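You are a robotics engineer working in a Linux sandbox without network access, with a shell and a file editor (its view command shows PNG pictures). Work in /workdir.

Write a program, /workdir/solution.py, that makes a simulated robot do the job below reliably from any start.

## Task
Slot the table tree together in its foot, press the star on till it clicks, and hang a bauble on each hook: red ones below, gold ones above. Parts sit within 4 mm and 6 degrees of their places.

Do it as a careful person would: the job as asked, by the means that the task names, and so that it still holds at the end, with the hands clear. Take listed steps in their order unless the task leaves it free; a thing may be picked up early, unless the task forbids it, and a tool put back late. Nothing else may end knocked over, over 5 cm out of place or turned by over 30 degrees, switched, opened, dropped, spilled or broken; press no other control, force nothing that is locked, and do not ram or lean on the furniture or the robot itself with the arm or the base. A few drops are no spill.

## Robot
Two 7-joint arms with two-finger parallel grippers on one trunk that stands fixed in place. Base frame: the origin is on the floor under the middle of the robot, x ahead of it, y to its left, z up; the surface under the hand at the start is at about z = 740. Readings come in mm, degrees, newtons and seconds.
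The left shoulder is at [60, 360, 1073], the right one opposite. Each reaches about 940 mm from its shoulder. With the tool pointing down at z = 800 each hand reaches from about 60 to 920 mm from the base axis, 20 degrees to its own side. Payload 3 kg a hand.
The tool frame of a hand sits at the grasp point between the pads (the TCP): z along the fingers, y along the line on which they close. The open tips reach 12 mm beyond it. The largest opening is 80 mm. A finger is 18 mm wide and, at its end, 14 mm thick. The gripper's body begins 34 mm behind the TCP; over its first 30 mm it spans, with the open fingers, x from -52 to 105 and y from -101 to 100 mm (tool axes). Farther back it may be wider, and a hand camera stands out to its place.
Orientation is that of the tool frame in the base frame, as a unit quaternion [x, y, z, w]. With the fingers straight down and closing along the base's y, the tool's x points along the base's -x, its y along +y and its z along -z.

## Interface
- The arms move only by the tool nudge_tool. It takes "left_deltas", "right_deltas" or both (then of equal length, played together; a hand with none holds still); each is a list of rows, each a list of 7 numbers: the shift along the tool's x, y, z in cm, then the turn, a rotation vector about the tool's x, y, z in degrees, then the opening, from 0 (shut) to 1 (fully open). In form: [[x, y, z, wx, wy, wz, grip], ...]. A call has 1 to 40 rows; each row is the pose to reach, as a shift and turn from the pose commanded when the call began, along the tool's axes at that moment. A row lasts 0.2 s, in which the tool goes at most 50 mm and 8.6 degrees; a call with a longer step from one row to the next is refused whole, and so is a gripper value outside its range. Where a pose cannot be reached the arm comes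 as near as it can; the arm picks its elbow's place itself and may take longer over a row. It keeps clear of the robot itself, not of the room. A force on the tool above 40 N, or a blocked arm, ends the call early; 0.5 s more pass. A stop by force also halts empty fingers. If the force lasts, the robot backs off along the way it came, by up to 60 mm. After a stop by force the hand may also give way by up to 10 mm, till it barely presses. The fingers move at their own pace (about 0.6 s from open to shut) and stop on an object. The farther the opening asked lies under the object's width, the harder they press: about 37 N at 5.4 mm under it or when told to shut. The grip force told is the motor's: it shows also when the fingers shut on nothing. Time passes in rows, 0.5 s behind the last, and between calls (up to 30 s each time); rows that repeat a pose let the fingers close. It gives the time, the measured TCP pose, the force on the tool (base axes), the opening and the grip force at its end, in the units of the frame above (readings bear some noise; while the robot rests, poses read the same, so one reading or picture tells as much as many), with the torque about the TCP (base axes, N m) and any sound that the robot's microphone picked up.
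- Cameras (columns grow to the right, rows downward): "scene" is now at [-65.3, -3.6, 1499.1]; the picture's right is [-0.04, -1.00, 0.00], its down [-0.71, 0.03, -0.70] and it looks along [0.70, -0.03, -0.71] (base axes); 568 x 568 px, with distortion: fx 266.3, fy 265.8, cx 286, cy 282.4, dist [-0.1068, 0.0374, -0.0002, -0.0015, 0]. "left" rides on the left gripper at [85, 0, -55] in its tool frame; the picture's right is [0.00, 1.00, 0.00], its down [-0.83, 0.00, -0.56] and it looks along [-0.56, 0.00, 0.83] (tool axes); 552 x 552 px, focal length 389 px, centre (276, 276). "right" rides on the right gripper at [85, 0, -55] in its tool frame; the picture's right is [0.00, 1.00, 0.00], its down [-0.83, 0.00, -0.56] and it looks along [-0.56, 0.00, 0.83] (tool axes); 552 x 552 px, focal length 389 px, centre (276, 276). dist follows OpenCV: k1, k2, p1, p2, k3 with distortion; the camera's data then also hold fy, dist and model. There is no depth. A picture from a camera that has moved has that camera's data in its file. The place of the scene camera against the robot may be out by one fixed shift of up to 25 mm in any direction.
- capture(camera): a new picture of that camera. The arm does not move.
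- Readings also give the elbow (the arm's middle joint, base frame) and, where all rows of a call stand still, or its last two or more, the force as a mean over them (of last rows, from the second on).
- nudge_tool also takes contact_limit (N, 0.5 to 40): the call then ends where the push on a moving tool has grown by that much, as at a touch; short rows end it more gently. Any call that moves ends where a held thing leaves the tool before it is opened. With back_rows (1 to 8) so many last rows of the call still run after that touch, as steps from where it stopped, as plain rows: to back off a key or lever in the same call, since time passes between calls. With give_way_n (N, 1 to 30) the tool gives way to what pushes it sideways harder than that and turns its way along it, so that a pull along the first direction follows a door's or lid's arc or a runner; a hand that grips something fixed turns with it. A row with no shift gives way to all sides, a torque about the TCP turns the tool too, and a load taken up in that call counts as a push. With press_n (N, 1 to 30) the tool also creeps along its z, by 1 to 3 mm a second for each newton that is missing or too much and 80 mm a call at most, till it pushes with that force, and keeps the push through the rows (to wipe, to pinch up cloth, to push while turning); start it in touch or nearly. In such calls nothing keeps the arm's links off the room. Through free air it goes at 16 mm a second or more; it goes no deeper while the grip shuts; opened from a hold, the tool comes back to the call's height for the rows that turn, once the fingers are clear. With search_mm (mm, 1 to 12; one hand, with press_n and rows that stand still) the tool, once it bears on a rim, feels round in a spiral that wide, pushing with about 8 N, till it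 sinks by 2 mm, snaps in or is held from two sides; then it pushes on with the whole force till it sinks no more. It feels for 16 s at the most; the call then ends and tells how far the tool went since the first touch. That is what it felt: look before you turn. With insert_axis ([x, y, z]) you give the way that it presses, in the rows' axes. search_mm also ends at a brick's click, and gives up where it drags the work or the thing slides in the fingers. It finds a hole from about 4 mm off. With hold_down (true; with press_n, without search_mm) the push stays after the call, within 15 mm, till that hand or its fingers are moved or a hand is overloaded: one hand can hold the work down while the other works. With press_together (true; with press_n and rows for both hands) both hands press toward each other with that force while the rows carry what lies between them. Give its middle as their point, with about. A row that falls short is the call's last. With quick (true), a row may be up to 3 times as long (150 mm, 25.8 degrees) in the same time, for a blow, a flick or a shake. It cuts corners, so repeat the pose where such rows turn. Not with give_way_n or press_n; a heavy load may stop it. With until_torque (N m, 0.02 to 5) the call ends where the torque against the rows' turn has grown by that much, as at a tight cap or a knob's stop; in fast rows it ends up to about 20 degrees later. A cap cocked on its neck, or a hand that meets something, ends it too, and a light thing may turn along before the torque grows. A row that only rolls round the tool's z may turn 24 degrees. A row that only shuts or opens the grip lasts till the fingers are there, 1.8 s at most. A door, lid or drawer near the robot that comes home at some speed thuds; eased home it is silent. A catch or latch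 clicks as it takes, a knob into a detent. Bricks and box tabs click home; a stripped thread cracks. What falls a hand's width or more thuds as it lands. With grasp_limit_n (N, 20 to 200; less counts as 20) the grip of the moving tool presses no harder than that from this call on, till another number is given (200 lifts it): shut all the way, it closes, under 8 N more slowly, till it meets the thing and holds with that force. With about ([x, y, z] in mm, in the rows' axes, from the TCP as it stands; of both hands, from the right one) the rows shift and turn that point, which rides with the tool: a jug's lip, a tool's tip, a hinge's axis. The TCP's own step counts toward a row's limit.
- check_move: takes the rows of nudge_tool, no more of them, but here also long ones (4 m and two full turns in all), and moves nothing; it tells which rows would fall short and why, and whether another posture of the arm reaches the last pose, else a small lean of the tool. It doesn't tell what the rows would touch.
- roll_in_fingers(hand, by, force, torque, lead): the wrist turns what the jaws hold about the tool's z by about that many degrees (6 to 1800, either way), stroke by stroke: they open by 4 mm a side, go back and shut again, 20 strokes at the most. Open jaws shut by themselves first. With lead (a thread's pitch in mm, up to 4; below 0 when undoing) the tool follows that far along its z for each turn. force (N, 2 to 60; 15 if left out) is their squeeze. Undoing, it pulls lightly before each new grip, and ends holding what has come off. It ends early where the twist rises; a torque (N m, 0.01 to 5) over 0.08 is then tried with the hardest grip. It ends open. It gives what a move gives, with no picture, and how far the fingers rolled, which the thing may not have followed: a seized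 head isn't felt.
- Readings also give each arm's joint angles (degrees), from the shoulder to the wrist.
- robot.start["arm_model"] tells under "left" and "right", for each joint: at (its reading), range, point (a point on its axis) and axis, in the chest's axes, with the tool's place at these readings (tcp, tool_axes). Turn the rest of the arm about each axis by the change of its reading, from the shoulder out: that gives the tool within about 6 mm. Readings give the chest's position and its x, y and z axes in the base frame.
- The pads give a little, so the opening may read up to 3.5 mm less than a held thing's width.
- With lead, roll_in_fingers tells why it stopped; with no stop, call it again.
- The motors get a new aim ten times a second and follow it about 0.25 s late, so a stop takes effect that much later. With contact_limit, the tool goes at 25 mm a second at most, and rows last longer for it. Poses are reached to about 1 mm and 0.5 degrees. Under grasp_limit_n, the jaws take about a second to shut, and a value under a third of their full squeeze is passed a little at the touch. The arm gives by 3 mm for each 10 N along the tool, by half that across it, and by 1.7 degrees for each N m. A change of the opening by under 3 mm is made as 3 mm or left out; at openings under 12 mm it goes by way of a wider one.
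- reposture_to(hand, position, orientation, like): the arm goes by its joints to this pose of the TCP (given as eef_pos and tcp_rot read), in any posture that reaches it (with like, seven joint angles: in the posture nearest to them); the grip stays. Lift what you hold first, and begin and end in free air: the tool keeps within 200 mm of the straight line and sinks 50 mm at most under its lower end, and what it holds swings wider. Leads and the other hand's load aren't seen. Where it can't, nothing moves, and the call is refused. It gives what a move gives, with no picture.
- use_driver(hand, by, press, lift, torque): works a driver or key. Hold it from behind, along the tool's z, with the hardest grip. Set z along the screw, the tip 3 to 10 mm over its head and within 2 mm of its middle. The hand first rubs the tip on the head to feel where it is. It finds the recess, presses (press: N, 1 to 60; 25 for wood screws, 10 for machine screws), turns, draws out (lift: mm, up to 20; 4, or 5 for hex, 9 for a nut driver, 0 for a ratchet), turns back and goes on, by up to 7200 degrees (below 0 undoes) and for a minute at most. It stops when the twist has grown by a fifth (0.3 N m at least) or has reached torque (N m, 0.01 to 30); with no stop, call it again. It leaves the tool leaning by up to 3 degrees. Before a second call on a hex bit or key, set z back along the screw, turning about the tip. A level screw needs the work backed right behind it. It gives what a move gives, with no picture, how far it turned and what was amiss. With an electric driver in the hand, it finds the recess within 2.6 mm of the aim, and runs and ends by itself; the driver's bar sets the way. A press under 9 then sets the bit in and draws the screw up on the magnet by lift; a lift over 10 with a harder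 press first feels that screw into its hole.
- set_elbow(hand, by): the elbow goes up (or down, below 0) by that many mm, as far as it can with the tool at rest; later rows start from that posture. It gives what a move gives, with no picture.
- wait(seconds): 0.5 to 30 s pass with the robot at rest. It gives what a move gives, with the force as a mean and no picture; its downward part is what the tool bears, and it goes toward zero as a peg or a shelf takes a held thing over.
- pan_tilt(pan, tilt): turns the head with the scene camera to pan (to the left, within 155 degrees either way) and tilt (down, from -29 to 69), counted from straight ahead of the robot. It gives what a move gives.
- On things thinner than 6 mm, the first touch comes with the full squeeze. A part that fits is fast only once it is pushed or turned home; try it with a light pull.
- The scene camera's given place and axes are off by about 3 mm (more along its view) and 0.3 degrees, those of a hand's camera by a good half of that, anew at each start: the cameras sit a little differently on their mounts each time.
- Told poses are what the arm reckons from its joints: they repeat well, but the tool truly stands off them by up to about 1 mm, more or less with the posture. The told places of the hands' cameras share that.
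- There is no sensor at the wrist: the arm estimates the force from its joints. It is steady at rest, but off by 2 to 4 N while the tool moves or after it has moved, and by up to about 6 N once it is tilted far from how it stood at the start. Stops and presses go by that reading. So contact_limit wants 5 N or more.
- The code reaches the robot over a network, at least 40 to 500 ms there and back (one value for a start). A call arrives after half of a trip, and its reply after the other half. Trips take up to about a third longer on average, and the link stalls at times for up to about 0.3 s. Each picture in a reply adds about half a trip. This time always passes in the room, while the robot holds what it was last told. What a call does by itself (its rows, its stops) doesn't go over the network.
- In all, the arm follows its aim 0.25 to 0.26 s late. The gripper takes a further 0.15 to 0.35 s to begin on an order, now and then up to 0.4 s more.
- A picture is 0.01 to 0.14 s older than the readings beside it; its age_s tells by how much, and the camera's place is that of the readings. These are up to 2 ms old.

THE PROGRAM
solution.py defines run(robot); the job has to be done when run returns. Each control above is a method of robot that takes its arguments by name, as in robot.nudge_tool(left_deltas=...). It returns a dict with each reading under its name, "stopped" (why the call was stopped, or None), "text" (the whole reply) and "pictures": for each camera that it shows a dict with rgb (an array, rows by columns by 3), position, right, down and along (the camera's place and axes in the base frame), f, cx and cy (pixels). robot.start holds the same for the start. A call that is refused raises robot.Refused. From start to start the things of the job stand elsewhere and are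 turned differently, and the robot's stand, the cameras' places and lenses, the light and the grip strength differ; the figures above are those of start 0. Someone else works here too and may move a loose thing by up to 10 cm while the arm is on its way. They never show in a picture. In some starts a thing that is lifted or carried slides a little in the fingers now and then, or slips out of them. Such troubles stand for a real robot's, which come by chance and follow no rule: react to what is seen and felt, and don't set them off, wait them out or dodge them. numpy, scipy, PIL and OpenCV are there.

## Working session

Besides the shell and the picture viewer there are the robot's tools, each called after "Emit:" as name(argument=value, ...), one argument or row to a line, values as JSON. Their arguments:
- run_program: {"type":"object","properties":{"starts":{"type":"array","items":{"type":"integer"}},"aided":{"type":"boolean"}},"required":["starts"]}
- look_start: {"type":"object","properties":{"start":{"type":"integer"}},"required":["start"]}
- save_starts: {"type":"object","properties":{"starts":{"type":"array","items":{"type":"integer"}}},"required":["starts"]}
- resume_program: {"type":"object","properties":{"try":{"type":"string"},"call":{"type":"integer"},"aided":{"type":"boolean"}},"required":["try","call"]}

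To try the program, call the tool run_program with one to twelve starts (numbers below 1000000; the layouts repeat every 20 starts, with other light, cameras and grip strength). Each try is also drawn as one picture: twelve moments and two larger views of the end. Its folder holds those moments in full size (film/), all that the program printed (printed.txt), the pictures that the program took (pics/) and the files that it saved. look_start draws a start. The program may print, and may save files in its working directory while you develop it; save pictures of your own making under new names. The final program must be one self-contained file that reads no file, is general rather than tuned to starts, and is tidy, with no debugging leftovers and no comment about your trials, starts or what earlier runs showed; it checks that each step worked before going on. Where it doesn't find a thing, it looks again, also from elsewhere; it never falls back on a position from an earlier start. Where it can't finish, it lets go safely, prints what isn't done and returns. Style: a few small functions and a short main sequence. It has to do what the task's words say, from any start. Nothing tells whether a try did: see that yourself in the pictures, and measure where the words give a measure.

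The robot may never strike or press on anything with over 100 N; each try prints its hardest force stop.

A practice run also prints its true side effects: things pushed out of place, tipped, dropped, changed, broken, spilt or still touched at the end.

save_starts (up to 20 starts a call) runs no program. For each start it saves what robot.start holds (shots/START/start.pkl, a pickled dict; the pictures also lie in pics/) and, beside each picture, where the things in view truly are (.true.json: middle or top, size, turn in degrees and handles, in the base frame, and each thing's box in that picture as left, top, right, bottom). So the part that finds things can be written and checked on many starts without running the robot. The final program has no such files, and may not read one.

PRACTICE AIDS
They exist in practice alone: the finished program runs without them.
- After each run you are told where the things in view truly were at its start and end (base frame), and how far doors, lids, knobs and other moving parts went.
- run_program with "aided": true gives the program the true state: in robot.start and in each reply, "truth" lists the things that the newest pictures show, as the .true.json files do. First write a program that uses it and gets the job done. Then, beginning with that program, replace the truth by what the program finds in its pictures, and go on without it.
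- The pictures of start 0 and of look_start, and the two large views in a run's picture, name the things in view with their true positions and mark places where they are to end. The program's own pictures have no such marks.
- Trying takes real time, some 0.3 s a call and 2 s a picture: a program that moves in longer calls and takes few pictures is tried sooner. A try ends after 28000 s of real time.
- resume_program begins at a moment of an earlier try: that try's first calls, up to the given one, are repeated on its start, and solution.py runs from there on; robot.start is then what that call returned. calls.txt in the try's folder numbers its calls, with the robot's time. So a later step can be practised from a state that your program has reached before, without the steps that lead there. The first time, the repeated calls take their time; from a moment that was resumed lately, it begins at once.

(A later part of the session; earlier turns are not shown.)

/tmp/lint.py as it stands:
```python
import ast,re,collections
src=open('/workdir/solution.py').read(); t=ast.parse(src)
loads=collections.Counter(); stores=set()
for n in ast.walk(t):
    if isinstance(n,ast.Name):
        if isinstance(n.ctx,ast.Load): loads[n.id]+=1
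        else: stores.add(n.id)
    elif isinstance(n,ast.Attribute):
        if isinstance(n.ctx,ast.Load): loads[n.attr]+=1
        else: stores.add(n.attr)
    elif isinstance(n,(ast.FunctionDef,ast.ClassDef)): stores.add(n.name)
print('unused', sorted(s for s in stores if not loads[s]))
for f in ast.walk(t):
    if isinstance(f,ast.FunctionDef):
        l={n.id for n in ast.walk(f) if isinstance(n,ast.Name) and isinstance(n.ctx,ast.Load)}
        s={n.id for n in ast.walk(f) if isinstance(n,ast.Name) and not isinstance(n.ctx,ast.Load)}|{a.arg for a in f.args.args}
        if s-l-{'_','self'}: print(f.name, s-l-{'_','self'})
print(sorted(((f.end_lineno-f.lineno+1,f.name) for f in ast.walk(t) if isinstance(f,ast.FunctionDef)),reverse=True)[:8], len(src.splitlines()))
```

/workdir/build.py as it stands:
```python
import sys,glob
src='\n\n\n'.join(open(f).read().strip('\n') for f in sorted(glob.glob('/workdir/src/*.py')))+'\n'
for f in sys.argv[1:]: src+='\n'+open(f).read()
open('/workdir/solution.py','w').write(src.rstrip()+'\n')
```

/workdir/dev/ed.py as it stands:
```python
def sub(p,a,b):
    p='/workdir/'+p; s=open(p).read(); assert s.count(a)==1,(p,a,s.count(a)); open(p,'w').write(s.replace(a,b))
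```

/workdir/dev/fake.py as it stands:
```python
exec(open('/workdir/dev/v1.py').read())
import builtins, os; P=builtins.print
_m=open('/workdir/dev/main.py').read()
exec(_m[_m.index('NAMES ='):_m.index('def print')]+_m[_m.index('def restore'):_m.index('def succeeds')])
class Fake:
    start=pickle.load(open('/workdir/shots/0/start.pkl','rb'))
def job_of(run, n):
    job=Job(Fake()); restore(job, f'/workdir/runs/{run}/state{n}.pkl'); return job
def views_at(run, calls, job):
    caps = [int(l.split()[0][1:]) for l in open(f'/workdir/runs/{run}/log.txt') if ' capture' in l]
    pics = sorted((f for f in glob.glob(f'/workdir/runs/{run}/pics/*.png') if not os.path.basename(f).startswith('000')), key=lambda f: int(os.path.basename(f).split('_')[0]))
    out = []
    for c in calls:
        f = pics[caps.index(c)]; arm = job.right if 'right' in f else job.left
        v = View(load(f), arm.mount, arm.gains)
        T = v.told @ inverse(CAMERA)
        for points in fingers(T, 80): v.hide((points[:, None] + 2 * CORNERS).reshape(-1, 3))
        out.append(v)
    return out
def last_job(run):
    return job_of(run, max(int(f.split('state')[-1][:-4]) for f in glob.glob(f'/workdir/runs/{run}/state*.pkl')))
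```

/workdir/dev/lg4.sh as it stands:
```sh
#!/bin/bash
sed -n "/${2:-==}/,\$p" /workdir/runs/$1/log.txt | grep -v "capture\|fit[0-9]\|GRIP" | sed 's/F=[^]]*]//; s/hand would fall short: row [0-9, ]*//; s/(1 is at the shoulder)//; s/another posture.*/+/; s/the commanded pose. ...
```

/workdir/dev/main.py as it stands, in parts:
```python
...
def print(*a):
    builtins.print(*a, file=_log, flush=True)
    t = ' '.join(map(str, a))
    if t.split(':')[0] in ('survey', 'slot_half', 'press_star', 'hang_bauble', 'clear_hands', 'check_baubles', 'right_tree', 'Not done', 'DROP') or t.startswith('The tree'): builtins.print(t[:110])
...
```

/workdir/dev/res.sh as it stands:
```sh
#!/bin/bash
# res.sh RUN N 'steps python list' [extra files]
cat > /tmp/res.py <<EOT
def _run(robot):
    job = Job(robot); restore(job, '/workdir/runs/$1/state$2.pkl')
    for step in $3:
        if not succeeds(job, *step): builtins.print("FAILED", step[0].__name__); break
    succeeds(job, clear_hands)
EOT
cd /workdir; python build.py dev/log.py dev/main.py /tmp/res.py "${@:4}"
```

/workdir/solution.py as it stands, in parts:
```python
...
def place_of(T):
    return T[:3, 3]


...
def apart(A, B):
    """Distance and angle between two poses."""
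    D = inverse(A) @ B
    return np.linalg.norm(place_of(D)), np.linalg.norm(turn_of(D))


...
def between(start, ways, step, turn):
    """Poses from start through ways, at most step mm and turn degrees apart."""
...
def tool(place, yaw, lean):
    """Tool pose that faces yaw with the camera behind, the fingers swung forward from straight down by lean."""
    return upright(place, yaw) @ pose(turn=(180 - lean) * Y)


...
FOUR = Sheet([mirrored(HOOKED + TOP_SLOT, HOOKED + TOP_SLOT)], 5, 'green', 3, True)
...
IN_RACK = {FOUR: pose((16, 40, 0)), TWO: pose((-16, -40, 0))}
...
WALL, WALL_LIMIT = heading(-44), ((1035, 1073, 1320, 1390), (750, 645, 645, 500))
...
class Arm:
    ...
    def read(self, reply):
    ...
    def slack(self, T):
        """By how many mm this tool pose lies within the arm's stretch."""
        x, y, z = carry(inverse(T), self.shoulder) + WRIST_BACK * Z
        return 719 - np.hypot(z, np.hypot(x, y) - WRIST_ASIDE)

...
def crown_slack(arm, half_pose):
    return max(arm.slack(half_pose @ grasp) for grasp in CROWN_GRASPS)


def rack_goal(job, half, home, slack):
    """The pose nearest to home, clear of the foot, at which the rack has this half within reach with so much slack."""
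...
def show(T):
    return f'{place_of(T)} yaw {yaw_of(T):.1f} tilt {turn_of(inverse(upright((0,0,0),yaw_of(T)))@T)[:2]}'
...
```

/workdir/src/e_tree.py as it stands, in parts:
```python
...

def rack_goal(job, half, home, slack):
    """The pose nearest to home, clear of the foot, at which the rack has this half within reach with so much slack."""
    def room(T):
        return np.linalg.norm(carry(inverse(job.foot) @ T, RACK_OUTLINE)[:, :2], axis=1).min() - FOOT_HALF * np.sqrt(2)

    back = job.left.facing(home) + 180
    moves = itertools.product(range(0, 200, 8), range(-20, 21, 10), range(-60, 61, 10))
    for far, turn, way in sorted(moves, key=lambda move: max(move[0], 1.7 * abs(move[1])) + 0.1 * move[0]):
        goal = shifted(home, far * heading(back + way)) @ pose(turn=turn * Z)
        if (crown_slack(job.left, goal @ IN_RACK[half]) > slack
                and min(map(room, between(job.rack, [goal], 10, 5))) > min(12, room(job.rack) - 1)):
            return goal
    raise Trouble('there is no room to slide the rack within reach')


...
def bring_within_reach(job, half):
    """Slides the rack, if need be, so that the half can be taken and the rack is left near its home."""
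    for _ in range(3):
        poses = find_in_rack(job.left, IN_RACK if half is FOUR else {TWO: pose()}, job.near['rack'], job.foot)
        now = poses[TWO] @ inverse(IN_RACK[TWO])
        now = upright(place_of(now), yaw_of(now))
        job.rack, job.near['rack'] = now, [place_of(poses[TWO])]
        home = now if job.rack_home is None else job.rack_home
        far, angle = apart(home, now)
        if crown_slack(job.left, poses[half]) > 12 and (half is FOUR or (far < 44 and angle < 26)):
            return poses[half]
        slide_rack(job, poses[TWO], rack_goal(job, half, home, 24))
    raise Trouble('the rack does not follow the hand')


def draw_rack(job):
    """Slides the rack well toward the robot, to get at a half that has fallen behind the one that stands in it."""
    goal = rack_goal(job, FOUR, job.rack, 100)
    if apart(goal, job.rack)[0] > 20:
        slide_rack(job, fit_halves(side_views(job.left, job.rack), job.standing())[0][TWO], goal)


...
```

Emit:
resume_program(
  try="111_start615",
  call=237,
)

```text
start 615: the program ran to its end; ended at 970 s after 178 calls; force stops 0; side effects: none; picture: runs/112_start615/film.png
truly, at the start (base frame, mm): tree foot middle [741.0, 5.0, 750.0], turned -133.0 degrees; four-hook tree half middle [865.0, 197.0, 844.0], turned -105.0 degrees; two-hook tree half middle [793.0, 238.0, 850.0], turned -105.0 degrees; hanging bauble middle [565.0, -89.0, 776.0], turned -172.0 degrees; hanging bauble middle [514.0, -157.0, 776.0], turned -172.0 degrees; hanging bauble middle [506.0, -98.0, 776.0], turned -172.0 degrees; hanging bauble middle [574.0, -148.0, 776.0], turned -172.0 degrees; hanging bauble middle [446.0, -107.0, 776.0], turned -172.0 degrees; hanging bauble middle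 [455.0, -166.0, 776.0], turned -172.0 degrees; tree star middle [523.0, -217.0, 785.0], turned 98.0 degrees; bauble board middle [514.0, -157.0, 751.0], turned -172.0 degrees; tree board middle [831.0, 223.0, 748.0], turned -105.0 degrees
truly, at the end (base frame, mm): tree foot middle [741.0, 5.0, 750.0], turned -133.0 degrees; four-hook tree half middle [946.0, 152.0, 752.0], turned -111.0 degrees; two-hook tree half middle [789.0, 258.0, 850.0], turned -115.0 degrees; hanging bauble middle [565.0, -89.0, 776.0], turned -172.0 degrees; hanging bauble middle [514.0, -157.0, 776.0], turned -172.0 degrees; hanging bauble middle [506.0, -98.0, 776.0], turned -172.0 degrees; hanging bauble middle [574.0, -148.0, 776.0], turned -172.0 degrees; hanging bauble middle [446.0, -107.0, 776.0], turned -172.0 degrees; hanging bauble middle [455.0, -166.0, 776.0], turned -172.0 degrees; tree star middle [523.0, -217.0, 785.0], turned 98.0 degrees; bauble board middle [514.0, -157.0, 751.0], turned -172.0 degrees
slot_half: the hands do not get at the half
slot_half: the hands do not get at the half
slot_half: the hands do not get at the half
slot_half: the hands do not get at the half
slot_half: the hands do not get at the half
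slot_half: the hands do not get at the half
slot_half: the hands do not get at the half
slot_half: the hands do not get at the half
FAILED slot_half
```

```bash
cd /workdir && cat > /tmp/h.py <<'E'
exec(open('/workdir/dev/fake.py').read())
import re
job=last_job('111_start615'); L=job.left
P(job.lifted==[FOUR], len(job.lifted), crown_slack(L,job.rack@IN_RACK[FOUR]))
for s in (60,80,100,120):
    g=rack_goal(job,FOUR,job.rack,s); P(s,show(g),apart(g,job.rack),place_of(g)@WALL)
E
python /tmp/h.py; grep -n "draw_rack" solution.py; dev/lg4.sh 112_start615 "==" 24
```

```text
True 1 23.23661359644359
60 [819.2 242.5 744.6] yaw -125.4 tilt [0. 0.] (np.float64(7.9999999999999805), np.float64(9.999999999999996)) 420.7853308969096
80 [823.3 235.7 744.6] yaw -135.4 tilt [0. 0.] (np.float64(0.0), np.float64(20.0)) 428.5035109662841
100 [809.3 243.5 744.6] yaw -135.4 tilt [0. 0.] (np.float64(15.999999999999961), np.float64(20.0)) 413.03054654579955
120 [792.3 261.  744.6] yaw -135.4 tilt [0. 0.] (np.float64(39.99999999999997), np.float64(20.0)) 388.6407043829276
1180:def draw_rack(job):
1253:        draw_rack(job)
== slot_half ['four'] call 0 t 525.0
 TRUE []
 #3 t=531 l 15 p=[673, 156, 978] w=79 q=[50, 26, -36, 103, 18, 56, -11] 
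 fit_halves 0.71 two [793 267 744] yaw -115 tilt [ 0 -0. ]
 spot_anyhow 0.66 [851 187 764] yaw 69 tilt [95 0. ]
 #6 t=538 l 8 p=[762, 263, 1058] w=79 q=[32, 32, -33, 81, 21, 70, -45] 
 #9 t=542 l 11 p=[729, 123, 1058] w=79 q=[51, 34, -42, 81, 22, 70, 22] 
 fit_halves 0.90 two [793 267 744] yaw -115 tilt [ 0 -0]
 fit_halves 0.64 two [794 267 744] yaw -115 tilt [ 0 -0. ]
 spot_anyhow 0.65 [853. 187 763] yaw -110 tilt [-95 -0. ]
slot_half: the hands do not get at the half
 #12 t=559 l 4 p=[729, 124, 1058] w=79 q=[51, 34, -42, 81, 22, 70, 22] 
 #13 t=560 l 3 p=[728, 123, 1087] w=79 q=[51, 33, -42, 78, 20, 73, 23] 
 #15 t=564 l 15 p=[368, 428, 1051] w=79 q=[30, -63, -42, 163, -41, 66, 20] 
 #17 t=569 l 14 p=[491, 21, 1081] w=79 q=[73, -1, -34, 118, 0, 62, 18] 
 #18 elbow left 570 [73, 0, -34, 118, 0, 62, 18] None
 #19 elbow left 571 [73, 0, -34, 118, 0, 62, 18] None
 #20 reposture left 575 [72, -0, -34, 117, -0, 62, 18] None
 #22 t=579 l 14 p=[370, 430, 1051] w=79 q=[29, -62, -41, 163, -40, 66, 18] 
 #24 t=583 l 15 p=[674, 158, 979] w=79 q=[61, 31, -50, 102, 28, 59, -17] 
 fit_halves 0.70 two [793 267 744] yaw -115 tilt [ 0 -0. ]
 spot_anyhow 0.60 [848 187 766] yaw -110 tilt [-95 -0. ]
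 #27 t=590 l 8 p=[763, 263, 1058] w=79 q=[40, 36, -45, 80, 29, 72, -49] 
 #30 t=595 l 11 p=[729, 124, 1057] w=79 q=[58, 40, -54, 81, 31, 72, 18] 
```

```bash
cd /workdir && python - <<'E'
exec(open('/workdir/dev/ed.py').read())
sub('src/e_tree.py','''def rack_goal(job, half, home, slack):
    """The pose nearest to home, clear of the foot, at which the rack has this half within reach with so much slack."""''','''def rack_goal(job, home, suits):
    """The pose nearest to home that suits and to which the rack can slide clear of the foot."""''')
sub('src/e_tree.py','''        if (crown_slack(job.left, goal @ IN_RACK[half]) > slack
                and min(map(room, between(job.rack, [goal], 10, 5))) > min(12, room(job.rack) - 1)):''','''        if suits(goal) and min(map(room, between(job.rack, [goal], 10, 5))) > min(12, room(job.rack) - 1):''')
sub('src/e_tree.py','rack_goal(job, half, home, 24))','rack_goal(job, home, lambda T: crown_slack(job.left, T @ IN_RACK[half]) > 24))')
sub('src/e_tree.py','rack_goal(job, FOUR, job.rack, 100)','rack_goal(job, job.rack, lambda T: job.left.slack(tool(place_of(T), 0, 0)) > 110)')
E
python build.py && awk 'length>120' solution.py; cat > /tmp/h.py <<'E'
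exec(open('/workdir/dev/fake.py').read())
import re
for d in ['/workdir/runs/111_start615']+sorted(glob.glob('/workdir/runs/10[24]_*')):
    run=d.split('/')[-1]; m=re.search(r"== slot_half \['two'\] call (\d+)",open(d+'/log.txt').read())
    job=job_of(run,m[1]) if m else last_job(run)
    try: g=rack_goal(job,job.rack,lambda T: job.left.slack(tool(place_of(T), 0, 0)) > 110); P(run[-3:],np.round(apart(g,job.rack)),'n',round(place_of(g)@WALL),end='; ')
    except Trouble: P(run[-3:],'none',end='; ')
E
python /tmp/h.py; dev/res.sh 111_start615 225 '[(slot_half, FOUR), (slot_half, TWO)]'
```

```text
615 [96. 20.] n 336; 000 [88. 20.] n 335; 001 none; 002 [56. 20.] n 357; 003 [88. 20.] n 332; 004 [176.   0.] n 334; 005 [160.  20.] n 355; 006 [128.  20.] n 370; 007 none; 008 [168.  20.] n 377; 009 none; 010 [104.  20.] n 342; 011 [112.  20.] n 362; 012 [96. 20.] n 382; 013 [128.  20.] n 367; 014 [96. 20.] n 365; 015 [96. 20.] n 336; 016 [136.  10.] n 380; 017 [104.  10.] n 384; 018 [144.  10.] n 364; 019 [104.  20.] n 353; 
```

Emit:
resume_program(
  try="111_start615",
  call=237,
)

```text
start 615: the program ran to its end; ended at 957 s after 188 calls; force stops 0; side effects: none; picture: runs/113_start615/film.png
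truly, at the start (base frame, mm): tree foot middle [741.0, 5.0, 750.0], turned -133.0 degrees; four-hook tree half middle [865.0, 197.0, 844.0], turned -105.0 degrees; two-hook tree half middle [793.0, 238.0, 850.0], turned -105.0 degrees; hanging bauble middle [565.0, -89.0, 776.0], turned -172.0 degrees; hanging bauble middle [514.0, -157.0, 776.0], turned -172.0 degrees; hanging bauble middle [506.0, -98.0, 776.0], turned -172.0 degrees; hanging bauble middle [574.0, -148.0, 776.0], turned -172.0 degrees; hanging bauble middle [446.0, -107.0, 776.0], turned -172.0 degrees; hanging bauble middle [455.0, -166.0, 776.0], turned -172.0 degrees; tree star middle [523.0, -217.0, 785.0], turned 98.0 degrees; bauble board middle [514.0, -157.0, 751.0], turned -172.0 degrees; tree board middle [831.0, 223.0, 748.0], turned -105.0 degrees
truly, at the end (base frame, mm): tree foot middle [741.0, 5.0, 750.0], turned -133.0 degrees; four-hook tree half middle [741.0, 5.0, 846.0], turned -133.0 degrees; two-hook tree half middle [733.0, 13.0, 852.0], turned 137.0 degrees; hanging bauble middle [565.0, -89.0, 776.0], turned -172.0 degrees; hanging bauble middle [514.0, -157.0, 776.0], turned -172.0 degrees; hanging bauble middle [506.0, -98.0, 776.0], turned -172.0 degrees; hanging bauble middle [574.0, -148.0, 776.0], turned -172.0 degrees; hanging bauble middle [446.0, -107.0, 776.0], turned -172.0 degrees; hanging bauble middle [455.0, -166.0, 776.0], turned -172.0 degrees; tree star middle [523.0, -217.0, 785.0], turned 98.0 degrees; bauble board middle [514.0, -157.0, 751.0], turned -172.0 degrees
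slot_half: the hands do not get at the half
```

```bash
cd /workdir && ls && wc -l src/* && grep -n "def draw_rack" -A45 src/*.py | head -150
```

```text
build.py
dev
final_candidate1.py
final_candidate2.py
final_candidate3.py
log.txt
pics
runs
shots
solution.py
src
src_bak1
src_bak10
src_bak11
src_bak12
src_bak13
src_bak2
src_bak3
src_bak4
src_bak5
src_bak6
src_bak7
src_bak8
src_bak9
start0
tab.py
  262 src/a_geometry.py
  263 src/b_vision.py
  320 src/c_arm.py
  195 src/d_find.py
   69 src/d_g_stand.py
  292 src/e_tree.py
  115 src/f_star.py
  252 src/g_baubles.py
  139 src/h_main.py
 1907 total
src/e_tree.py:68:def draw_rack(job):
src/e_tree.py-69-    """Slides the rack well toward the robot, to get at a half that has fallen behind the one that stands in it."""
src/e_tree.py-70-    goal = rack_goal(job, job.rack, lambda T: job.left.slack(tool(place_of(T), 0, 0)) > 110)
src/e_tree.py-71-    if apart(goal, job.rack)[0] > 20:
src/e_tree.py-72-        slide_rack(job, fit_halves(side_views(job.left, job.rack), job.standing())[0][TWO], goal)
src/e_tree.py-73-
src/e_tree.py-74-
src/e_tree.py-75-def pinches(half):
src/e_tree.py-76-    """Grasps on the faces of a half, all round it."""
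src/e_tree.py-77-    grasps = [pose(turn=side * Z) @ tool((x, 0, z), 180, lean) @ pose(turn=flip * Z) for (x, z), lean, side, flip
src/e_tree.py-78-              in itertools.product(PINCH_SPOTS, range(0, 181, 30), (0, 180), (0, 180))]
src/e_tree.py-79-    return [grasp for grasp in grasps if half.covers(grasp) and gap(carry(grasp, HAND), half.points) > 11]
src/e_tree.py-80-
src/e_tree.py-81-
src/e_tree.py-82-def meetings(giver, own, taker, grasps, limit=2):
src/e_tree.py-83-    """Poses at which a half held in its own grasp can pass to one of these, each with that grasp: the easiest first."""
src/e_tree.py-84-    def strain(arm, grasp):
src/e_tree.py-85-        return np.maximum(arm.strain(poses @ grasp), arm.strain(poses @ grasp @ STEP_BACK))
src/e_tree.py-86-
src/e_tree.py-87-    poses = random_poses(3000, MEETING_PLACE, (30, 30, 0)) @ pose(-110 * Z)
src/e_tree.py-88-    given, plans = strain(giver, own), []
src/e_tree.py-89-    for grasp in grasps:
src/e_tree.py-90-        total = given + strain(taker, grasp)
src/e_tree.py-91-        if total.min() < limit and gap(whole_hand(own), whole_hand(grasp)) > 22:
src/e_tree.py-92-            plans += [(total[k], poses[k], grasp) for k in np.flatnonzero(total < limit)]
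src/e_tree.py-93-    return [plan[1:] for plan in sorted(plans, key=lambda plan: plan[0])]
src/e_tree.py-94-
src/e_tree.py-95-
src/e_tree.py-96-def relays(job, half, crowns):
src/e_tree.py-97-    """Grasps of the right hand from which the left one gets at the crown with ease."""
src/e_tree.py-98-    return [grasp for grasp in pinches(half) if len(meetings(job.right, grasp, job.left, crowns)) > 3 * len(crowns)]
src/e_tree.py-99-
src/e_tree.py-100-
src/e_tree.py-101-def half_grasps(job, half, found, crowns):
src/e_tree.py-102-    """Ways to take a half, each an arm, the half's pose, a grasp, its opening and its width: the easiest first."""
src/e_tree.py-103-    def fits(arm, T, grasp, opening, _):
src/e_tree.py-104-        peek = arm.peek(T @ grasp)
src/e_tree.py-105-        face_shows = abs((inverse(T) @ peek @ CAMERA)[1, 3]) > 25
src/e_tree.py-106-        return face_shows and arm.fits(relief, T @ grasp, opening) and outline.room(peek, opening) > 0
src/e_tree.py-107-
src/e_tree.py-108-    def bother(arm, T, grasp, _, width):
src/e_tree.py-109-        hand_overs, taker, after = (1, job.left, crowns) if arm is job.right else (2, job.right, seconds)
src/e_tree.py-110-        return hand_overs + (width == 7) + 3 * (T @ grasp)[2, 2] + 60 / (1 + len(meetings(arm, grasp, taker, after)))
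src/e_tree.py-111-
src/e_tree.py-112-    relief, outline = job.relief(), Relief(rim_of(half, found))
src/e_tree.py-113-    sides = [found, found @ pose(turn=180 * Z)] if half is FOUR else [found]
```

```bash
cd /workdir && grep -n "def rack_goal" -B2 -A75 src/*.py | cut -d- -f2- | head -140
```

```text
20-
21-
src/e_tree.py:22:def rack_goal(job, home, suits):
23-    """The pose nearest to home that suits and to which the rack can slide clear of the foot."""
24-    def room(T):
25-        return np.linalg.norm(carry(inverse(job.foot) @ T, RACK_OUTLINE)[:, :2], axis=1).min() - FOOT_HALF * np.sqrt(2)
26-
27-    back = job.left.facing(home) + 180
28-    moves = itertools.product(range(0, 200, 8), range(-20, 21, 10), range(-60, 61, 10))
29-    for far, turn, way in sorted(moves, key=lambda move: max(move[0], 1.7 * abs(move[1])) + 0.1 * move[0]):
30-        goal = shifted(home, far * heading(back + way)) @ pose(turn=turn * Z)
31-        if suits(goal) and min(map(room, between(job.rack, [goal], 10, 5))) > min(12, room(job.rack) - 1):
32-            return goal
33-    raise Trouble('there is no room to slide the rack within reach')
34-
35-
36-def slide_rack(job, handle, goal):
37-    """Slides the rack to a goal by the two-hook half, which stands in it at the pose handle."""
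38-    arm = job.left
39-    if job.rack_home is None:
40-        job.rack_home = job.rack
41-    for grasp, opening, width in DRAG_GRASPS:
42-        start, end = handle @ grasp, goal @ IN_RACK[TWO] @ grasp
43-        if arm.can_reach(start @ pose(-45 * Z), start, end):
44-            arm.take(handle, model(TWO), grasp, opening, width, then=[end], entry=-45 * start[:3, 2])
45-            try:
46-                return arm.move(shifted(end, (start[2, 3] - end[2, 3]) * Z), step=8, turn=2.5)
47-            finally:
48-                job.rack, job.near['rack'] = goal, [place_of(goal)]
49-                arm.let_go(opening)
50-    raise Trouble('the rack is out of reach')
51-
52-
53-def bring_within_reach(job, half):
54-    """Slides the rack, if need be, so that the half can be taken and the rack is left near its home."""
55-    for _ in range(3):
56-        poses = find_in_rack(job.left, IN_RACK if half is FOUR else {TWO: pose()}, job.near['rack'], job.foot)
57-        now = poses[TWO] @ inverse(IN_RACK[TWO])
58-        now = upright(place_of(now), yaw_of(now))
59-        job.rack, job.near['rack'] = now, [place_of(poses[TWO])]
60-        home = now if job.rack_home is None else job.rack_home
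61-        far, angle = apart(home, now)
62-        if crown_slack(job.left, poses[half]) > 12 and (half is FOUR or (far < 44 and angle < 26)):
63-            return poses[half]
64-        slide_rack(job, poses[TWO], rack_goal(job, home, lambda T: crown_slack(job.left, T @ IN_RACK[half]) > 24))
65-    raise Trouble('the rack does not follow the hand')
66-
67-
68-def draw_rack(job):
69-    """Slides the rack well toward the robot, to get at a half that has fallen behind the one that stands in it."""
70-    goal = rack_goal(job, job.rack, lambda T: job.left.slack(tool(place_of(T), 0, 0)) > 110)
71-    if apart(goal, job.rack)[0] > 20:
72-        slide_rack(job, fit_halves(side_views(job.left, job.rack), job.standing())[0][TWO], goal)
73-
74-
75-def pinches(half):
76-    """Grasps on the faces of a half, all round it."""
77-    grasps = [pose(turn=side * Z) @ tool((x, 0, z), 180, lean) @ pose(turn=flip * Z) for (x, z), lean, side, flip
78-              in itertools.product(PINCH_SPOTS, range(0, 181, 30), (0, 180), (0, 180))]
79-    return [grasp for grasp in grasps if half.covers(grasp) and gap(carry(grasp, HAND), half.points) > 11]
80-
81-
82-def meetings(giver, own, taker, grasps, limit=2):
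83-    """Poses at which a half held in its own grasp can pass to one of these, each with that grasp: the easiest first."""
84-    def strain(arm, grasp):
85-        return np.maximum(arm.strain(poses @ grasp), arm.strain(poses @ grasp @ STEP_BACK))
86-
87-    poses = random_poses(3000, MEETING_PLACE, (30, 30, 0)) @ pose(-110 * Z)
88-    given, plans = strain(giver, own), []
89-    for grasp in grasps:
90-        total = given + strain(taker, grasp)
91-        if total.min() < limit and gap(whole_hand(own), whole_hand(grasp)) > 22:
92-            plans += [(total[k], poses[k], grasp) for k in np.flatnonzero(total < limit)]
93-    return [plan[1:] for plan in sorted(plans, key=lambda plan: plan[0])]
94-
95-
96-def relays(job, half, crowns):
97-    """Grasps of the right hand from which the left one gets at the crown with ease."""
```

```bash
cd /workdir && sed -n 110,292p src/e_tree.py; cat src/h_main.py
```

```text
        return hand_overs + (width == 7) + 3 * (T @ grasp)[2, 2] + 60 / (1 + len(meetings(arm, grasp, taker, after)))

    relief, outline = job.relief(), Relief(rim_of(half, found))
    sides = [found, found @ pose(turn=180 * Z)] if half is FOUR else [found]
    sides.sort(key=lambda T: -T[:3, 0] @ heading(225))
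    yield from (way for way in itertools.product([job.left], sides, crowns, [32], [5]) if fits(*way))
    grasps = [(T, grasp, 32, 5) for T in sides for grasp in pinches(half)]
    grasps += [(T, bar @ grasp, width + 18, width) for T in sides for bar, width in BARS if half.covers(bar)
               for grasp in edge_grasps(relief, T @ bar, 0, width)[::3]]
    ways = [(arm, *grasp) for arm in (job.left, job.right) for grasp in grasps if fits(arm, *grasp)]
    seconds = relays(job, half, crowns)
    yield from sorted(ways, key=lambda way: bother(*way))


def take_half(job, half, crowns):
    """Lifts a half out of the rack, or from wherever it has fallen."""
    if half in job.lifted:
        found = find_half(job.left, half, job.standing(), [(place_of(job.rack) + place_of(job.foot)) / 2])
    else:
        found = bring_within_reach(job, half)
    rise = max(25, 10 - job.relief().below(carry(found, half.points)))
    for arm, T, grasp, opening, width in half_grasps(job, half, found, crowns):
        start = T @ grasp
        if arm is job.right:
            job.left.park()
        if arm.can_reach(start, shifted(start, rise * Z)):
            arm.take(T, model(half), grasp, opening, width, entry=-35 * start[:3, 2])
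            job.lifted.append(half)
            arm.move(shifted(start, rise * Z), step=6)
            return arm.move(arm.within_reach(shifted(start, max(rise, 160) * Z + 45 * heading(225))), step=25)
    if half is FOUR and half in job.lifted:
        draw_rack(job)
    raise Trouble('the hands do not get at the half')


def note_slip(arm, view):
    """Sees in a view of the other hand's camera how far the held part has slid and pivoted between the fingers."""
    shapes = [(shape, arm.held @ local) for shape, local in arm.load]
    guesses = [arm.pose @ pose((x, 0, z), turn * Y)
               for x in (0, -14, 14) for z in (0, 12, 24) for turn in range(-24, 25, 12)]
    seen, share, _ = max((fit([view], shapes, T, (4, 3, 4, 0.5, 4, 0.5), 10) for T in guesses),
                         key=lambda fitted: fitted[1])
    require(share > 0.4, 'the part does not show in the hand')
    slip = inverse(arm.pose) @ seen
    slide = place_of(slip) * (1, 0, 1)
    arm.held = pose(slide * (np.linalg.norm(slide) > 4), turn_of(slip) * Y) @ arm.held


def spare_place(job, arm):
    """A pose on the open table at which the hand can leave what it holds."""
    spot = job.open_spot()
    T = tool(spot, arm.facing(pose(spot)), 0)
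    return shifted(T, (TABLE_Z - carry(T, arm.cargo())[:, 2].min()) * Z) @ arm.held


def hand_over(job, half, giver, taker, grasps):
    """Passes the held half to the other hand, which looks aslant at its free face and takes it in such a grasp."""
    own = inverse(giver.held)
    giver.park()
    for T, grasp in meetings(giver, own, taker, grasps, limit=5)[:300]:
        slants = [grasp @ pose(turn=turn * X) @ STEP_BACK for turn in (30, -30)]
        slants = [T @ slant for slant in slants if slant[1, 2] * own[1, 2] < 0.1]
        ways = {giver: [T @ own, T @ own @ STEP_BACK],
                taker: [slants[taker.strain(slants).argmin()], T @ grasp @ STEP_BACK, T @ grasp]}
        if all(np.isfinite(arm.strain(arm.route(ways[arm][0])).max()) and arm.can_reach(*ways[arm])
               for arm in (job.right, job.left)):
            break
    else:
        giver.set_down(spare_place(job, giver))
        raise Trouble('the hands do not meet')
    giver.travel(T @ own, step=25, turn=6)
    taker.opening = 32
    taker.move(*taker.route(ways[taker][0]), stay=1, leeway=20)
    note_slip(giver, taker.look())
    T = giver.pose @ giver.held
    taker.move(T @ grasp @ STEP_BACK)
    taker.shut_on(T, giver.load, grasp, 5)
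    taker.source = spare_place(job, taker)
    giver.let_go(giver.width + 24, away=-130 * giver.pose[:3, 2])
    giver.park()


def inspect_half(job, half):
    """Holds the half up short of the foot, where the other hand's camera sees how it lies in the fingers."""
    left, right = job.left, job.right
    left.travel(tool(place_of(job.foot) + 130 * heading(150) + 400 * Z, -30, 15), step=25, turn=6)
    view = right.look_at(carry(left.pose @ left.held, 100 * Z), 340, 60, 5)
    right.park()
    note_slip(left, view)


def fetch_half(job, half):
    """Gets a half into the left hand by its crown, by way of the right hand if it is held otherwise."""
    def by_crown():
        return any(np.all(np.less(apart(inverse(left.held), grasp), (9, 14))) for grasp in crowns)

    left, right = job.left, job.right
    crowns = [grasp for grasp in CROWN_GRASPS if left.slack(job.foot @ IN_FOOT[half] @ grasp) > 8]
    require(crowns, 'the foot is out of reach')
    if left.held is None and right.held is None:
        take_half(job, half, crowns)
    for _ in range(3):
        if right.held is not None:
            hand_over(job, half, right, left, crowns)
        if by_crown():
            inspect_half(job, half)
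            if by_crown():
                return
        hand_over(job, half, left, right, relays(job, half, crowns))
    raise Trouble('the half does not sit well in the hand')


def lower_half(arm, held, seat, rims):
    """Lowers the held half to its seat and lets it go. At the height of each rim it feels for the way in."""
    def height():
        return (inverse(seat) @ arm.pose @ held)[2, 3]

    def sinks(goal, rim):
        require(not arm.push(shifted(goal, (rim + 7) * Z) @ inverse(held), step=5, stay=1, contact_limit=15),
                'the half jams')
        there = shifted(arm.pose, place_of(goal) - place_of(arm.pose @ held) + rim * Z)
        touched = arm.push(shifted(there, 5 * Z), shifted(there, -19 * Z), step=1.5, contact_limit=7)
        require(touched or height() > -3, 'the half has not met the foot')
        return height() < rim - 9

    misses = [0 * X] + [side * miss for miss in (Y, 2 * X, 2 * Y, 4 * X, 4 * Y, 7 * X) for side in (1, -1)]
    try:
        for rim in rims:
            require(any(sinks(seat @ pose(miss), rim) for miss in misses), 'the half does not find its slot')
    except Trouble:
        arm.push(shifted(arm.pose, max(rims[0] + 10 - height(), 0) * Z), step=10)
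        raise
    arm.let_go(32)


def reseat(arm, four):
    """Sets the four-hook half upright, which is cocked in the foot at this pose."""
    for T, grasp in itertools.product((four, four @ pose(turn=180 * Z)), CROWN_GRASPS):
        start, end = T @ grasp, upright((*T[:2, 3], FOOT_Z), yaw_of(T)) @ grasp
        if arm.can_reach(start, end):
            arm.take(T, model(FOUR), grasp, 32, 5, entry=-35 * start[:3, 2])
            arm.push(end, step=1.5, turn=1, contact_limit=15)
            arm.let_go(32)
            return arm.park()


def sight_foot(job):
    """Looks past the held half whether the foot, or the four-hook half in it, still stands where it did."""
    view = job.left.look()
    if not job.tree:
        foot, share, _ = fit([view], FOOT_MODEL, job.foot, (3, 3, 0, 0, 0, 2), 4)
        if share < 0.6 or apart(foot, job.foot)[0] > 2.5 or apart(foot, job.foot)[1] > 2:
            job.set_foot(find_foot(job.left, [place_of(job.foot)]))
        return
    tree, share = fit_halves([view], job.tree)
    moved = carry(tree[FOUR], FOUR.points) - carry(job.tree[FOUR], FOUR.points)
    if share < 0.55 or np.linalg.norm(moved, axis=1).mean() > 2.5:
        job.tree = find_tree(job.left, job.tree)
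    if not seated(job.tree):
        job.left.park()
        reseat(job.right, job.tree[FOUR])
        job.tree = find_tree(job.left, job.tree)
        require(seated(job.tree), 'the four-hook half is cocked in the foot')
    four = job.tree[FOUR]
    job.foot = upright((*carry(four, 100 * Z)[:2], four[2, 3]), yaw_of(four))


def slot_half(job, half):
    """Slides a half down into the foot: the four-hook half by itself, and the two-hook half over that."""
    arm, rims = job.left, [FOOT_DEPTH] if half is FOUR else [TREE_TOP, TREE_TOP / 2, FOOT_DEPTH]
    fetch_half(job, half)
    held = arm.held
    sight_foot(job)
    seat = job.foot @ IN_FOOT[half]
    arm.travel(shifted(seat, (rims[0] + 30) * Z) @ inverse(held), then=[seat @ inverse(held)], step=25, turn=6)
    lower_half(arm, held, seat, rims)
    tree = find_tree(arm, {**job.tree, half: seat})
    require(seated(tree), 'the half is not home')
    job.tree = tree
    arm.untwist()
    arm.park()


# ---------------------------------------------------------------- the job

TRIES = 8


class Job:
    """The two arms and what is known of the things on the table."""

    def __init__(self, robot):
        self.robot, self.left, self.right = robot, Arm(robot, 'left', self.relief), Arm(robot, 'right', self.relief)
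        self.foot = self.foot_yaw = self.rack = self.rack_home = self.board = self.star = None
        self.near, self.tree, self.lifted, self.loose, self.hung = {}, {}, [], [], []
        self.upset = False

    def arms_in_turn(self):
        """The right arm and then the left one, each with the other out of its way."""
        for arm, other in ((self.right, self.left), (self.left, self.right)):
            other.park()
            yield arm

    def open_spot(self):
        return place_of(self.foot) + 165 * heading(148)

    def standing(self):
        """Poses of the halves in the foot, or before that of the one that waits in the rack."""
        return self.tree or ({} if self.rack is None else {TWO: self.rack @ IN_RACK[TWO]})

    def bare(self):
        return [hook for hook in HOOKS if hook not in self.hung]

    def trimmings(self):
        """The baubles and the star that are on the tree, each as its model and its pose."""
        baubles = [(bauble_model(colour), on_hook(side_pose(self.tree, side), colour)) for side, colour in self.hung]
        return baubles + ([] if self.star is None else [(STAR_MODEL, self.tree[TWO] @ self.star)])

    def low_things(self, but=None):
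        """Sets of points round the foot, the rack, the board and the loose baubles but the one at this pose."""
        blocks = [(self.tree.get(FOUR, self.foot), FOOT_BLOCK), (self.rack, RACK_BLOCK),
                  (self.board, BOARD_BLOCK), (self.board, BOARD_PEG)]
        things = [carry(upright(place_of(T), yaw_of(T)), block) for T, block in blocks if T is not None]
        return things + [points for colour, T in self.loose if but is None or apart(T, but)[0] > 20
                         for points in bulk_of(bauble_model(colour), T)]

    def relief(self, but=None):
        things = self.low_things(but)
        for half, T in self.standing().items():
            things += rim_of(half, T)
        for shapes, T in self.trimmings():
            things += bulk_of(shapes, T)
        return Relief(things)

    def after_move(self, angle, by):
        """The job as it stands once the tree has turned by this angle and slid by so much."""
        later = copy.copy(self)
        later.tree = {half: shifted(turned(T, angle, place_of(self.tree[FOUR])), by) for half, T in self.tree.items()}
        return later

    def set_foot(self, foot):
        """Takes the slot for the four-hook half that lies most nearly along the wall, with x toward the robot."""
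        self.foot_yaw = 225 + wrap(yaw_of(foot) - 225, 90)
        self.foot = upright(place_of(foot), self.foot_yaw)


def survey(job):
    """Sees roughly where things are, and calibrates both hand cameras on the foot."""
    clear_hands(job)
    picture = job.robot.capture(camera='scene')['pictures']['scene']
    foot, _ = spot_foot(View(picture))
    scene = View(picture, gains=1 if foot is None else white_balance([View(picture)], foot))
    greens = sorted(blobs(scene, 'green', RACK_Z + 105), key=lambda blob: -blob[1])
    reds = [p for p, area in blobs(scene, 'red', BALL_Z) if area < 1500 and p @ WALL < WALL_LIMIT[1][0]]
    job.near = {'foot': [] if foot is None else [place_of(foot)], 'rack': [p - 105 * Z for p, _ in greens[:1]],
                'board': [np.median(reds, axis=0)] if reds else []}
    job.near['foot'] = [place_of(find_foot(job.right, job.near['foot']))]
    job.board, job.loose = find_board(job.right, job.near['board'])
    job.right.park()
    job.set_foot(find_foot(job.left, job.near['foot']))


def draw_back(job):
    """Takes both hands out of the work after a step has gone wrong. A held star or bauble goes back to its place."""
    reply = job.robot.wait(seconds=1)
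    busy = [arm for arm in (job.left, job.right) if not arm.parked()]
    for arm in sorted(busy, key=lambda arm: arm.held is not None):
        arm.read(reply)
        if arm.held is None:
            arm.jaws(max(arm.opening, 34))
            if arm.push(arm.pose @ pose(-30 * Z), step=15):
                arm.push(shifted(arm.pose, -30 * WALL), step=15)
        elif TWO in job.tree:
            arm.put_back()
        arm.park()
    for arm in busy:
        arm.untwist()
        arm.park()


def succeeds(job, step, *details):
    """Carries out a step, afresh each time that it goes wrong. Tells whether it worked."""
    for _ in range(TRIES):
        try:
            if job.upset:
                draw_back(job)
            step(job, *details)
            job.upset = False
            return True
        except (Trouble, job.robot.Refused) as trouble:
            job.upset = True
            print(f'{step.__name__}: {trouble}')
    return False


def decorate(job):
    """Hangs a bauble on each hook and looks the tree over, in further rounds while any hook is still bare."""
    for _ in range(3):
        if job.bare():
            for hook in job.bare():
                succeeds(job, hang_bauble, *hook)
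            succeeds(job, right_tree)
            succeeds(job, check_baubles)


def clear_hands(job):
    for arm in (job.left, job.right):
        arm.put_back()
        arm.park()


def run(robot):
    job = Job(robot)
    steps = [('find the parts', survey), ('stand the four-hook half in the foot', slot_half, FOUR),
             ('slot the two-hook half in', slot_half, TWO), ('press the star on', press_star)]
    while steps and succeeds(job, *steps[0][1:]):
        steps.pop(0)
    if not steps:
        decorate(job)
    succeeds(job, clear_hands)
    left = [step[0] for step in steps] + [f'hang a {colour} bauble on the {side} side' for side, colour in job.bare()]
    print(f'Not done: {", ".join(left)}.' if left else 'The tree is done.')
```

```bash
cd /workdir && ls /tmp/*.py | head -50; ls -t /tmp/*.py | head -5; cat build.py; ls shots | head -50
```

```text
/tmp/a.py
/tmp/b.py
/tmp/both.py
/tmp/c.py
/tmp/e.py
/tmp/e1.py
/tmp/e2.py
/tmp/e3.py
/tmp/e4.py
/tmp/e5.py
/tmp/exp.py
/tmp/few.py
/tmp/h.py
/tmp/lint.py
/tmp/m.py
/tmp/mt.py
/tmp/r1.py
/tmp/reel.py
/tmp/res.py
/tmp/res2.py
/tmp/rooms.py
/tmp/ss.py
/tmp/t.py
/tmp/t1.py
/tmp/t2.py
/tmp/t3.py
/tmp/v.py
/tmp/res.py
/tmp/h.py
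/tmp/r1.py
/tmp/ss.py
/tmp/rooms.py
import sys,glob
src='\n\n\n'.join(open(f).read().strip('\n') for f in sorted(glob.glob('/workdir/src/*.py')))+'\n'
for f in sys.argv[1:]: src+='\n'+open(f).read()
open('/workdir/solution.py','w').write(src.rstrip()+'\n')
0
1
10
11
12
13
14
15
16
17
18
19
2
3
300
301
302
303
304
305
306
307
308
309
310
311
312
313
314
315
316
317
318
319
320
321
322
323
324
325
326
327
328
329
330
331
332
333
334
335
```

```bash
cd /workdir && cat /tmp/h.py | head -40; cat dev/fake.py | head -60; ls shots/1; python - <<'E'
import json,glob
f=sorted(glob.glob('/workdir/shots/1/pics/*scene*.true.json'))[0]
print(open(f).read()[:1500])
E
```

```text
exec(open('/workdir/dev/fake.py').read())
import re
for d in ['/workdir/runs/111_start615']+sorted(glob.glob('/workdir/runs/10[24]_*')):
    run=d.split('/')[-1]; m=re.search(r"== slot_half \['two'\] call (\d+)",open(d+'/log.txt').read())
    job=job_of(run,m[1]) if m else last_job(run)
    try: g=rack_goal(job,job.rack,lambda T: job.left.slack(tool(place_of(T), 0, 0)) > 110); P(run[-3:],np.round(apart(g,job.rack)),'n',round(place_of(g)@WALL),end='; ')
    except Trouble: P(run[-3:],'none',end='; ')
exec(open('/workdir/dev/v1.py').read())
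import builtins, os; P=builtins.print
_m=open('/workdir/dev/main.py').read()
exec(_m[_m.index('NAMES ='):_m.index('def print')]+_m[_m.index('def restore'):_m.index('def succeeds')])
class Fake:
    start=pickle.load(open('/workdir/shots/0/start.pkl','rb'))
def job_of(run, n):
    job=Job(Fake()); restore(job, f'/workdir/runs/{run}/state{n}.pkl'); return job
def views_at(run, calls, job):
    caps = [int(l.split()[0][1:]) for l in open(f'/workdir/runs/{run}/log.txt') if ' capture' in l]
    pics = sorted((f for f in glob.glob(f'/workdir/runs/{run}/pics/*.png') if not os.path.basename(f).startswith('000')), key=lambda f: int(os.path.basename(f).split('_')[0]))
    out = []
    for c in calls:
        f = pics[caps.index(c)]; arm = job.right if 'right' in f else job.left
        v = View(load(f), arm.mount, arm.gains)
        T = v.told @ inverse(CAMERA)
        for points in fingers(T, 80): v.hide((points[:, None] + 2 * CORNERS).reshape(-1, 3))
        out.append(v)
    return out
def last_job(run):
    return job_of(run, max(int(f.split('state')[-1][:-4]) for f in glob.glob(f'/workdir/runs/{run}/state*.pkl')))
pics
start.pkl
{"time_s": 0.0, "things": [{"name": "tree foot", "centre": [702.0, 13.0, 750.0], "size": [100.0, 100.0, 21.0], "yaw": -148.0, "tilt": 0, "foot_top_z": [740.0, 761.0], "box": [237, 238, 279, 271]}, {"name": "four-hook tree half", "centre": [923.0, 104.0, 844.0], "size": [167.0, 5.0, 200.0], "yaw": -153.0, "tilt": 0, "foot_top_z": [744.0, 944.0], "box": [219, 169, 242, 218]}, {"name": "two-hook tree half", "centre": [905.0, 185.0, 850.0], "size": [146.0, 5.0, 212.0], "yaw": -153.0, "tilt": 0, "foot_top_z": [744.0, 956.0], "box": [196, 169, 217, 221]}, {"name": "hanging bauble", "centre": [460.0, -58.0, 776.0], "size": [26.0, 26.0, 46.0], "yaw": -99.0, "tilt":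 0, "foot_top_z": [753.0, 800.0], "box": [281, 299, 290, 312]}, {"name": "hanging bauble", "centre": [510.0, -126.0, 776.0], "size": [26.0, 26.0, 46.0], "yaw": -99.0, "tilt": 0, "foot_top_z": [753.0, 800.0], "box": [303, 283, 312, 296]}, {"name": "hanging bauble", "centre": [451.0, -117.0, 776.0], "size": [26.0, 26.0, 46.0], "yaw": -99.0, "tilt": 0, "foot_top_z": [753.0, 800.0], "box": [302, 300, 312, 313]}, {"name": "hanging bauble", "centre": [520.0, -67.0, 776.0], "size": [26.0, 26.0, 46.0], "yaw": -99.0, "tilt": 0, "foot_top_z": [753.0, 800.0], "box": [282, 282, 291, 296]}, {"name": "hanging bauble", "centre": [442.0, -176.0, 776.0], "size": [26.0, 26.0, 46.0], "yaw": -99.0, "tilt": 0, "foot_top_z": [753.0, 800.0], "box": [323, 301, 333, 314]}, {"name": "hanging bauble", "centre": [501.0, -185.0, 776.0], "size": [26.0, 
```

```bash
cd /workdir && cat > /tmp/h2.py <<'E'
exec(open('/workdir/dev/fake.py').read())
import re
for d in ['/workdir/runs/111_start615']+sorted(glob.glob('/workdir/runs/10[24]_*')):
    run=d.split('/')[-1]; m=re.search(r"== slot_half \['two'\] call (\d+)",open(d+'/log.txt').read())
    job=job_of(run,m[1]) if m else last_job(run)
    sl=lambda T: job.left.slack(tool(place_of(T), 0, 0))
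    out=[]
    for th in (110,90,70,50):
        try: g=rack_goal(job,job.rack,lambda T: sl(T) > th); out.append((th,int(apart(g,job.rack)[0]))); break
        except Trouble: pass
    P(run[-4:],round(float(sl(job.rack))),out)
E
python build.py dev/log.py dev/main.py && python /tmp/h2.py
```

```text
t615 23 [(110, 95)]
1000 30 [(110, 88)]
1001 -87 [(90, 184)]
1002 60 [(110, 55)]
1003 30 [(110, 87)]
1004 -32 [(110, 176)]
1005 -38 [(110, 160)]
1006 -9 [(110, 128)]
1007 -78 [(90, 176)]
1008 -50 [(110, 167)]
1009 -57 [(90, 183)]
1010 16 [(110, 104)]
1011 1 [(110, 111)]
1012 17 [(110, 96)]
1013 -8 [(110, 127)]
1014 22 [(110, 95)]
1015 23 [(110, 96)]
1016 -20 [(110, 136)]
1017 10 [(110, 103)]
1018 -19 [(110, 143)]
1019 15 [(110, 103)]
```

```bash
cd /workdir && sed -i 's/itertools.product(range(0, 200, 8), range(-20, 21, 10)/itertools.product(range(0, 240, 8), range(-20, 21, 10)/' src/e_tree.py && python build.py dev/log.py dev/main.py && python /tmp/h2.py | grep -v "(110" ; python build.py && awk 'length>120' solution.py; python /tmp/lint.py; wc -l solution.py; grep -n "open(\|pickle\|truth" solution.py
```

```text
unused ['_', '__init__', 'run']
hand_over {'half'}
inspect_half {'half'}
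[(33, 'trace'), (33, 'fit'), (29, 'guess_poses'), (27, 'press_star'), (26, 'spot_sheets'), (26, 'move_tree'), (25, 'hand_over'), (24, 'take_bauble')] 1909
1909 solution.py
```

```bash
cd /workdir && grep -n "hand_over(\|inspect_half(" src/*.py dev/*.py | cut -c1-170
```

```text
src/e_tree.py:165:def hand_over(job, half, giver, taker, grasps):
src/e_tree.py:192:def inspect_half(job, half):
src/e_tree.py:213:            hand_over(job, half, right, left, crowns)
src/e_tree.py:215:            inspect_half(job, half)
src/e_tree.py:218:        hand_over(job, half, left, right, relays(job, half, crowns))
dev/ex6.py:24:        held = inspect_half(L, R, half, held)
```

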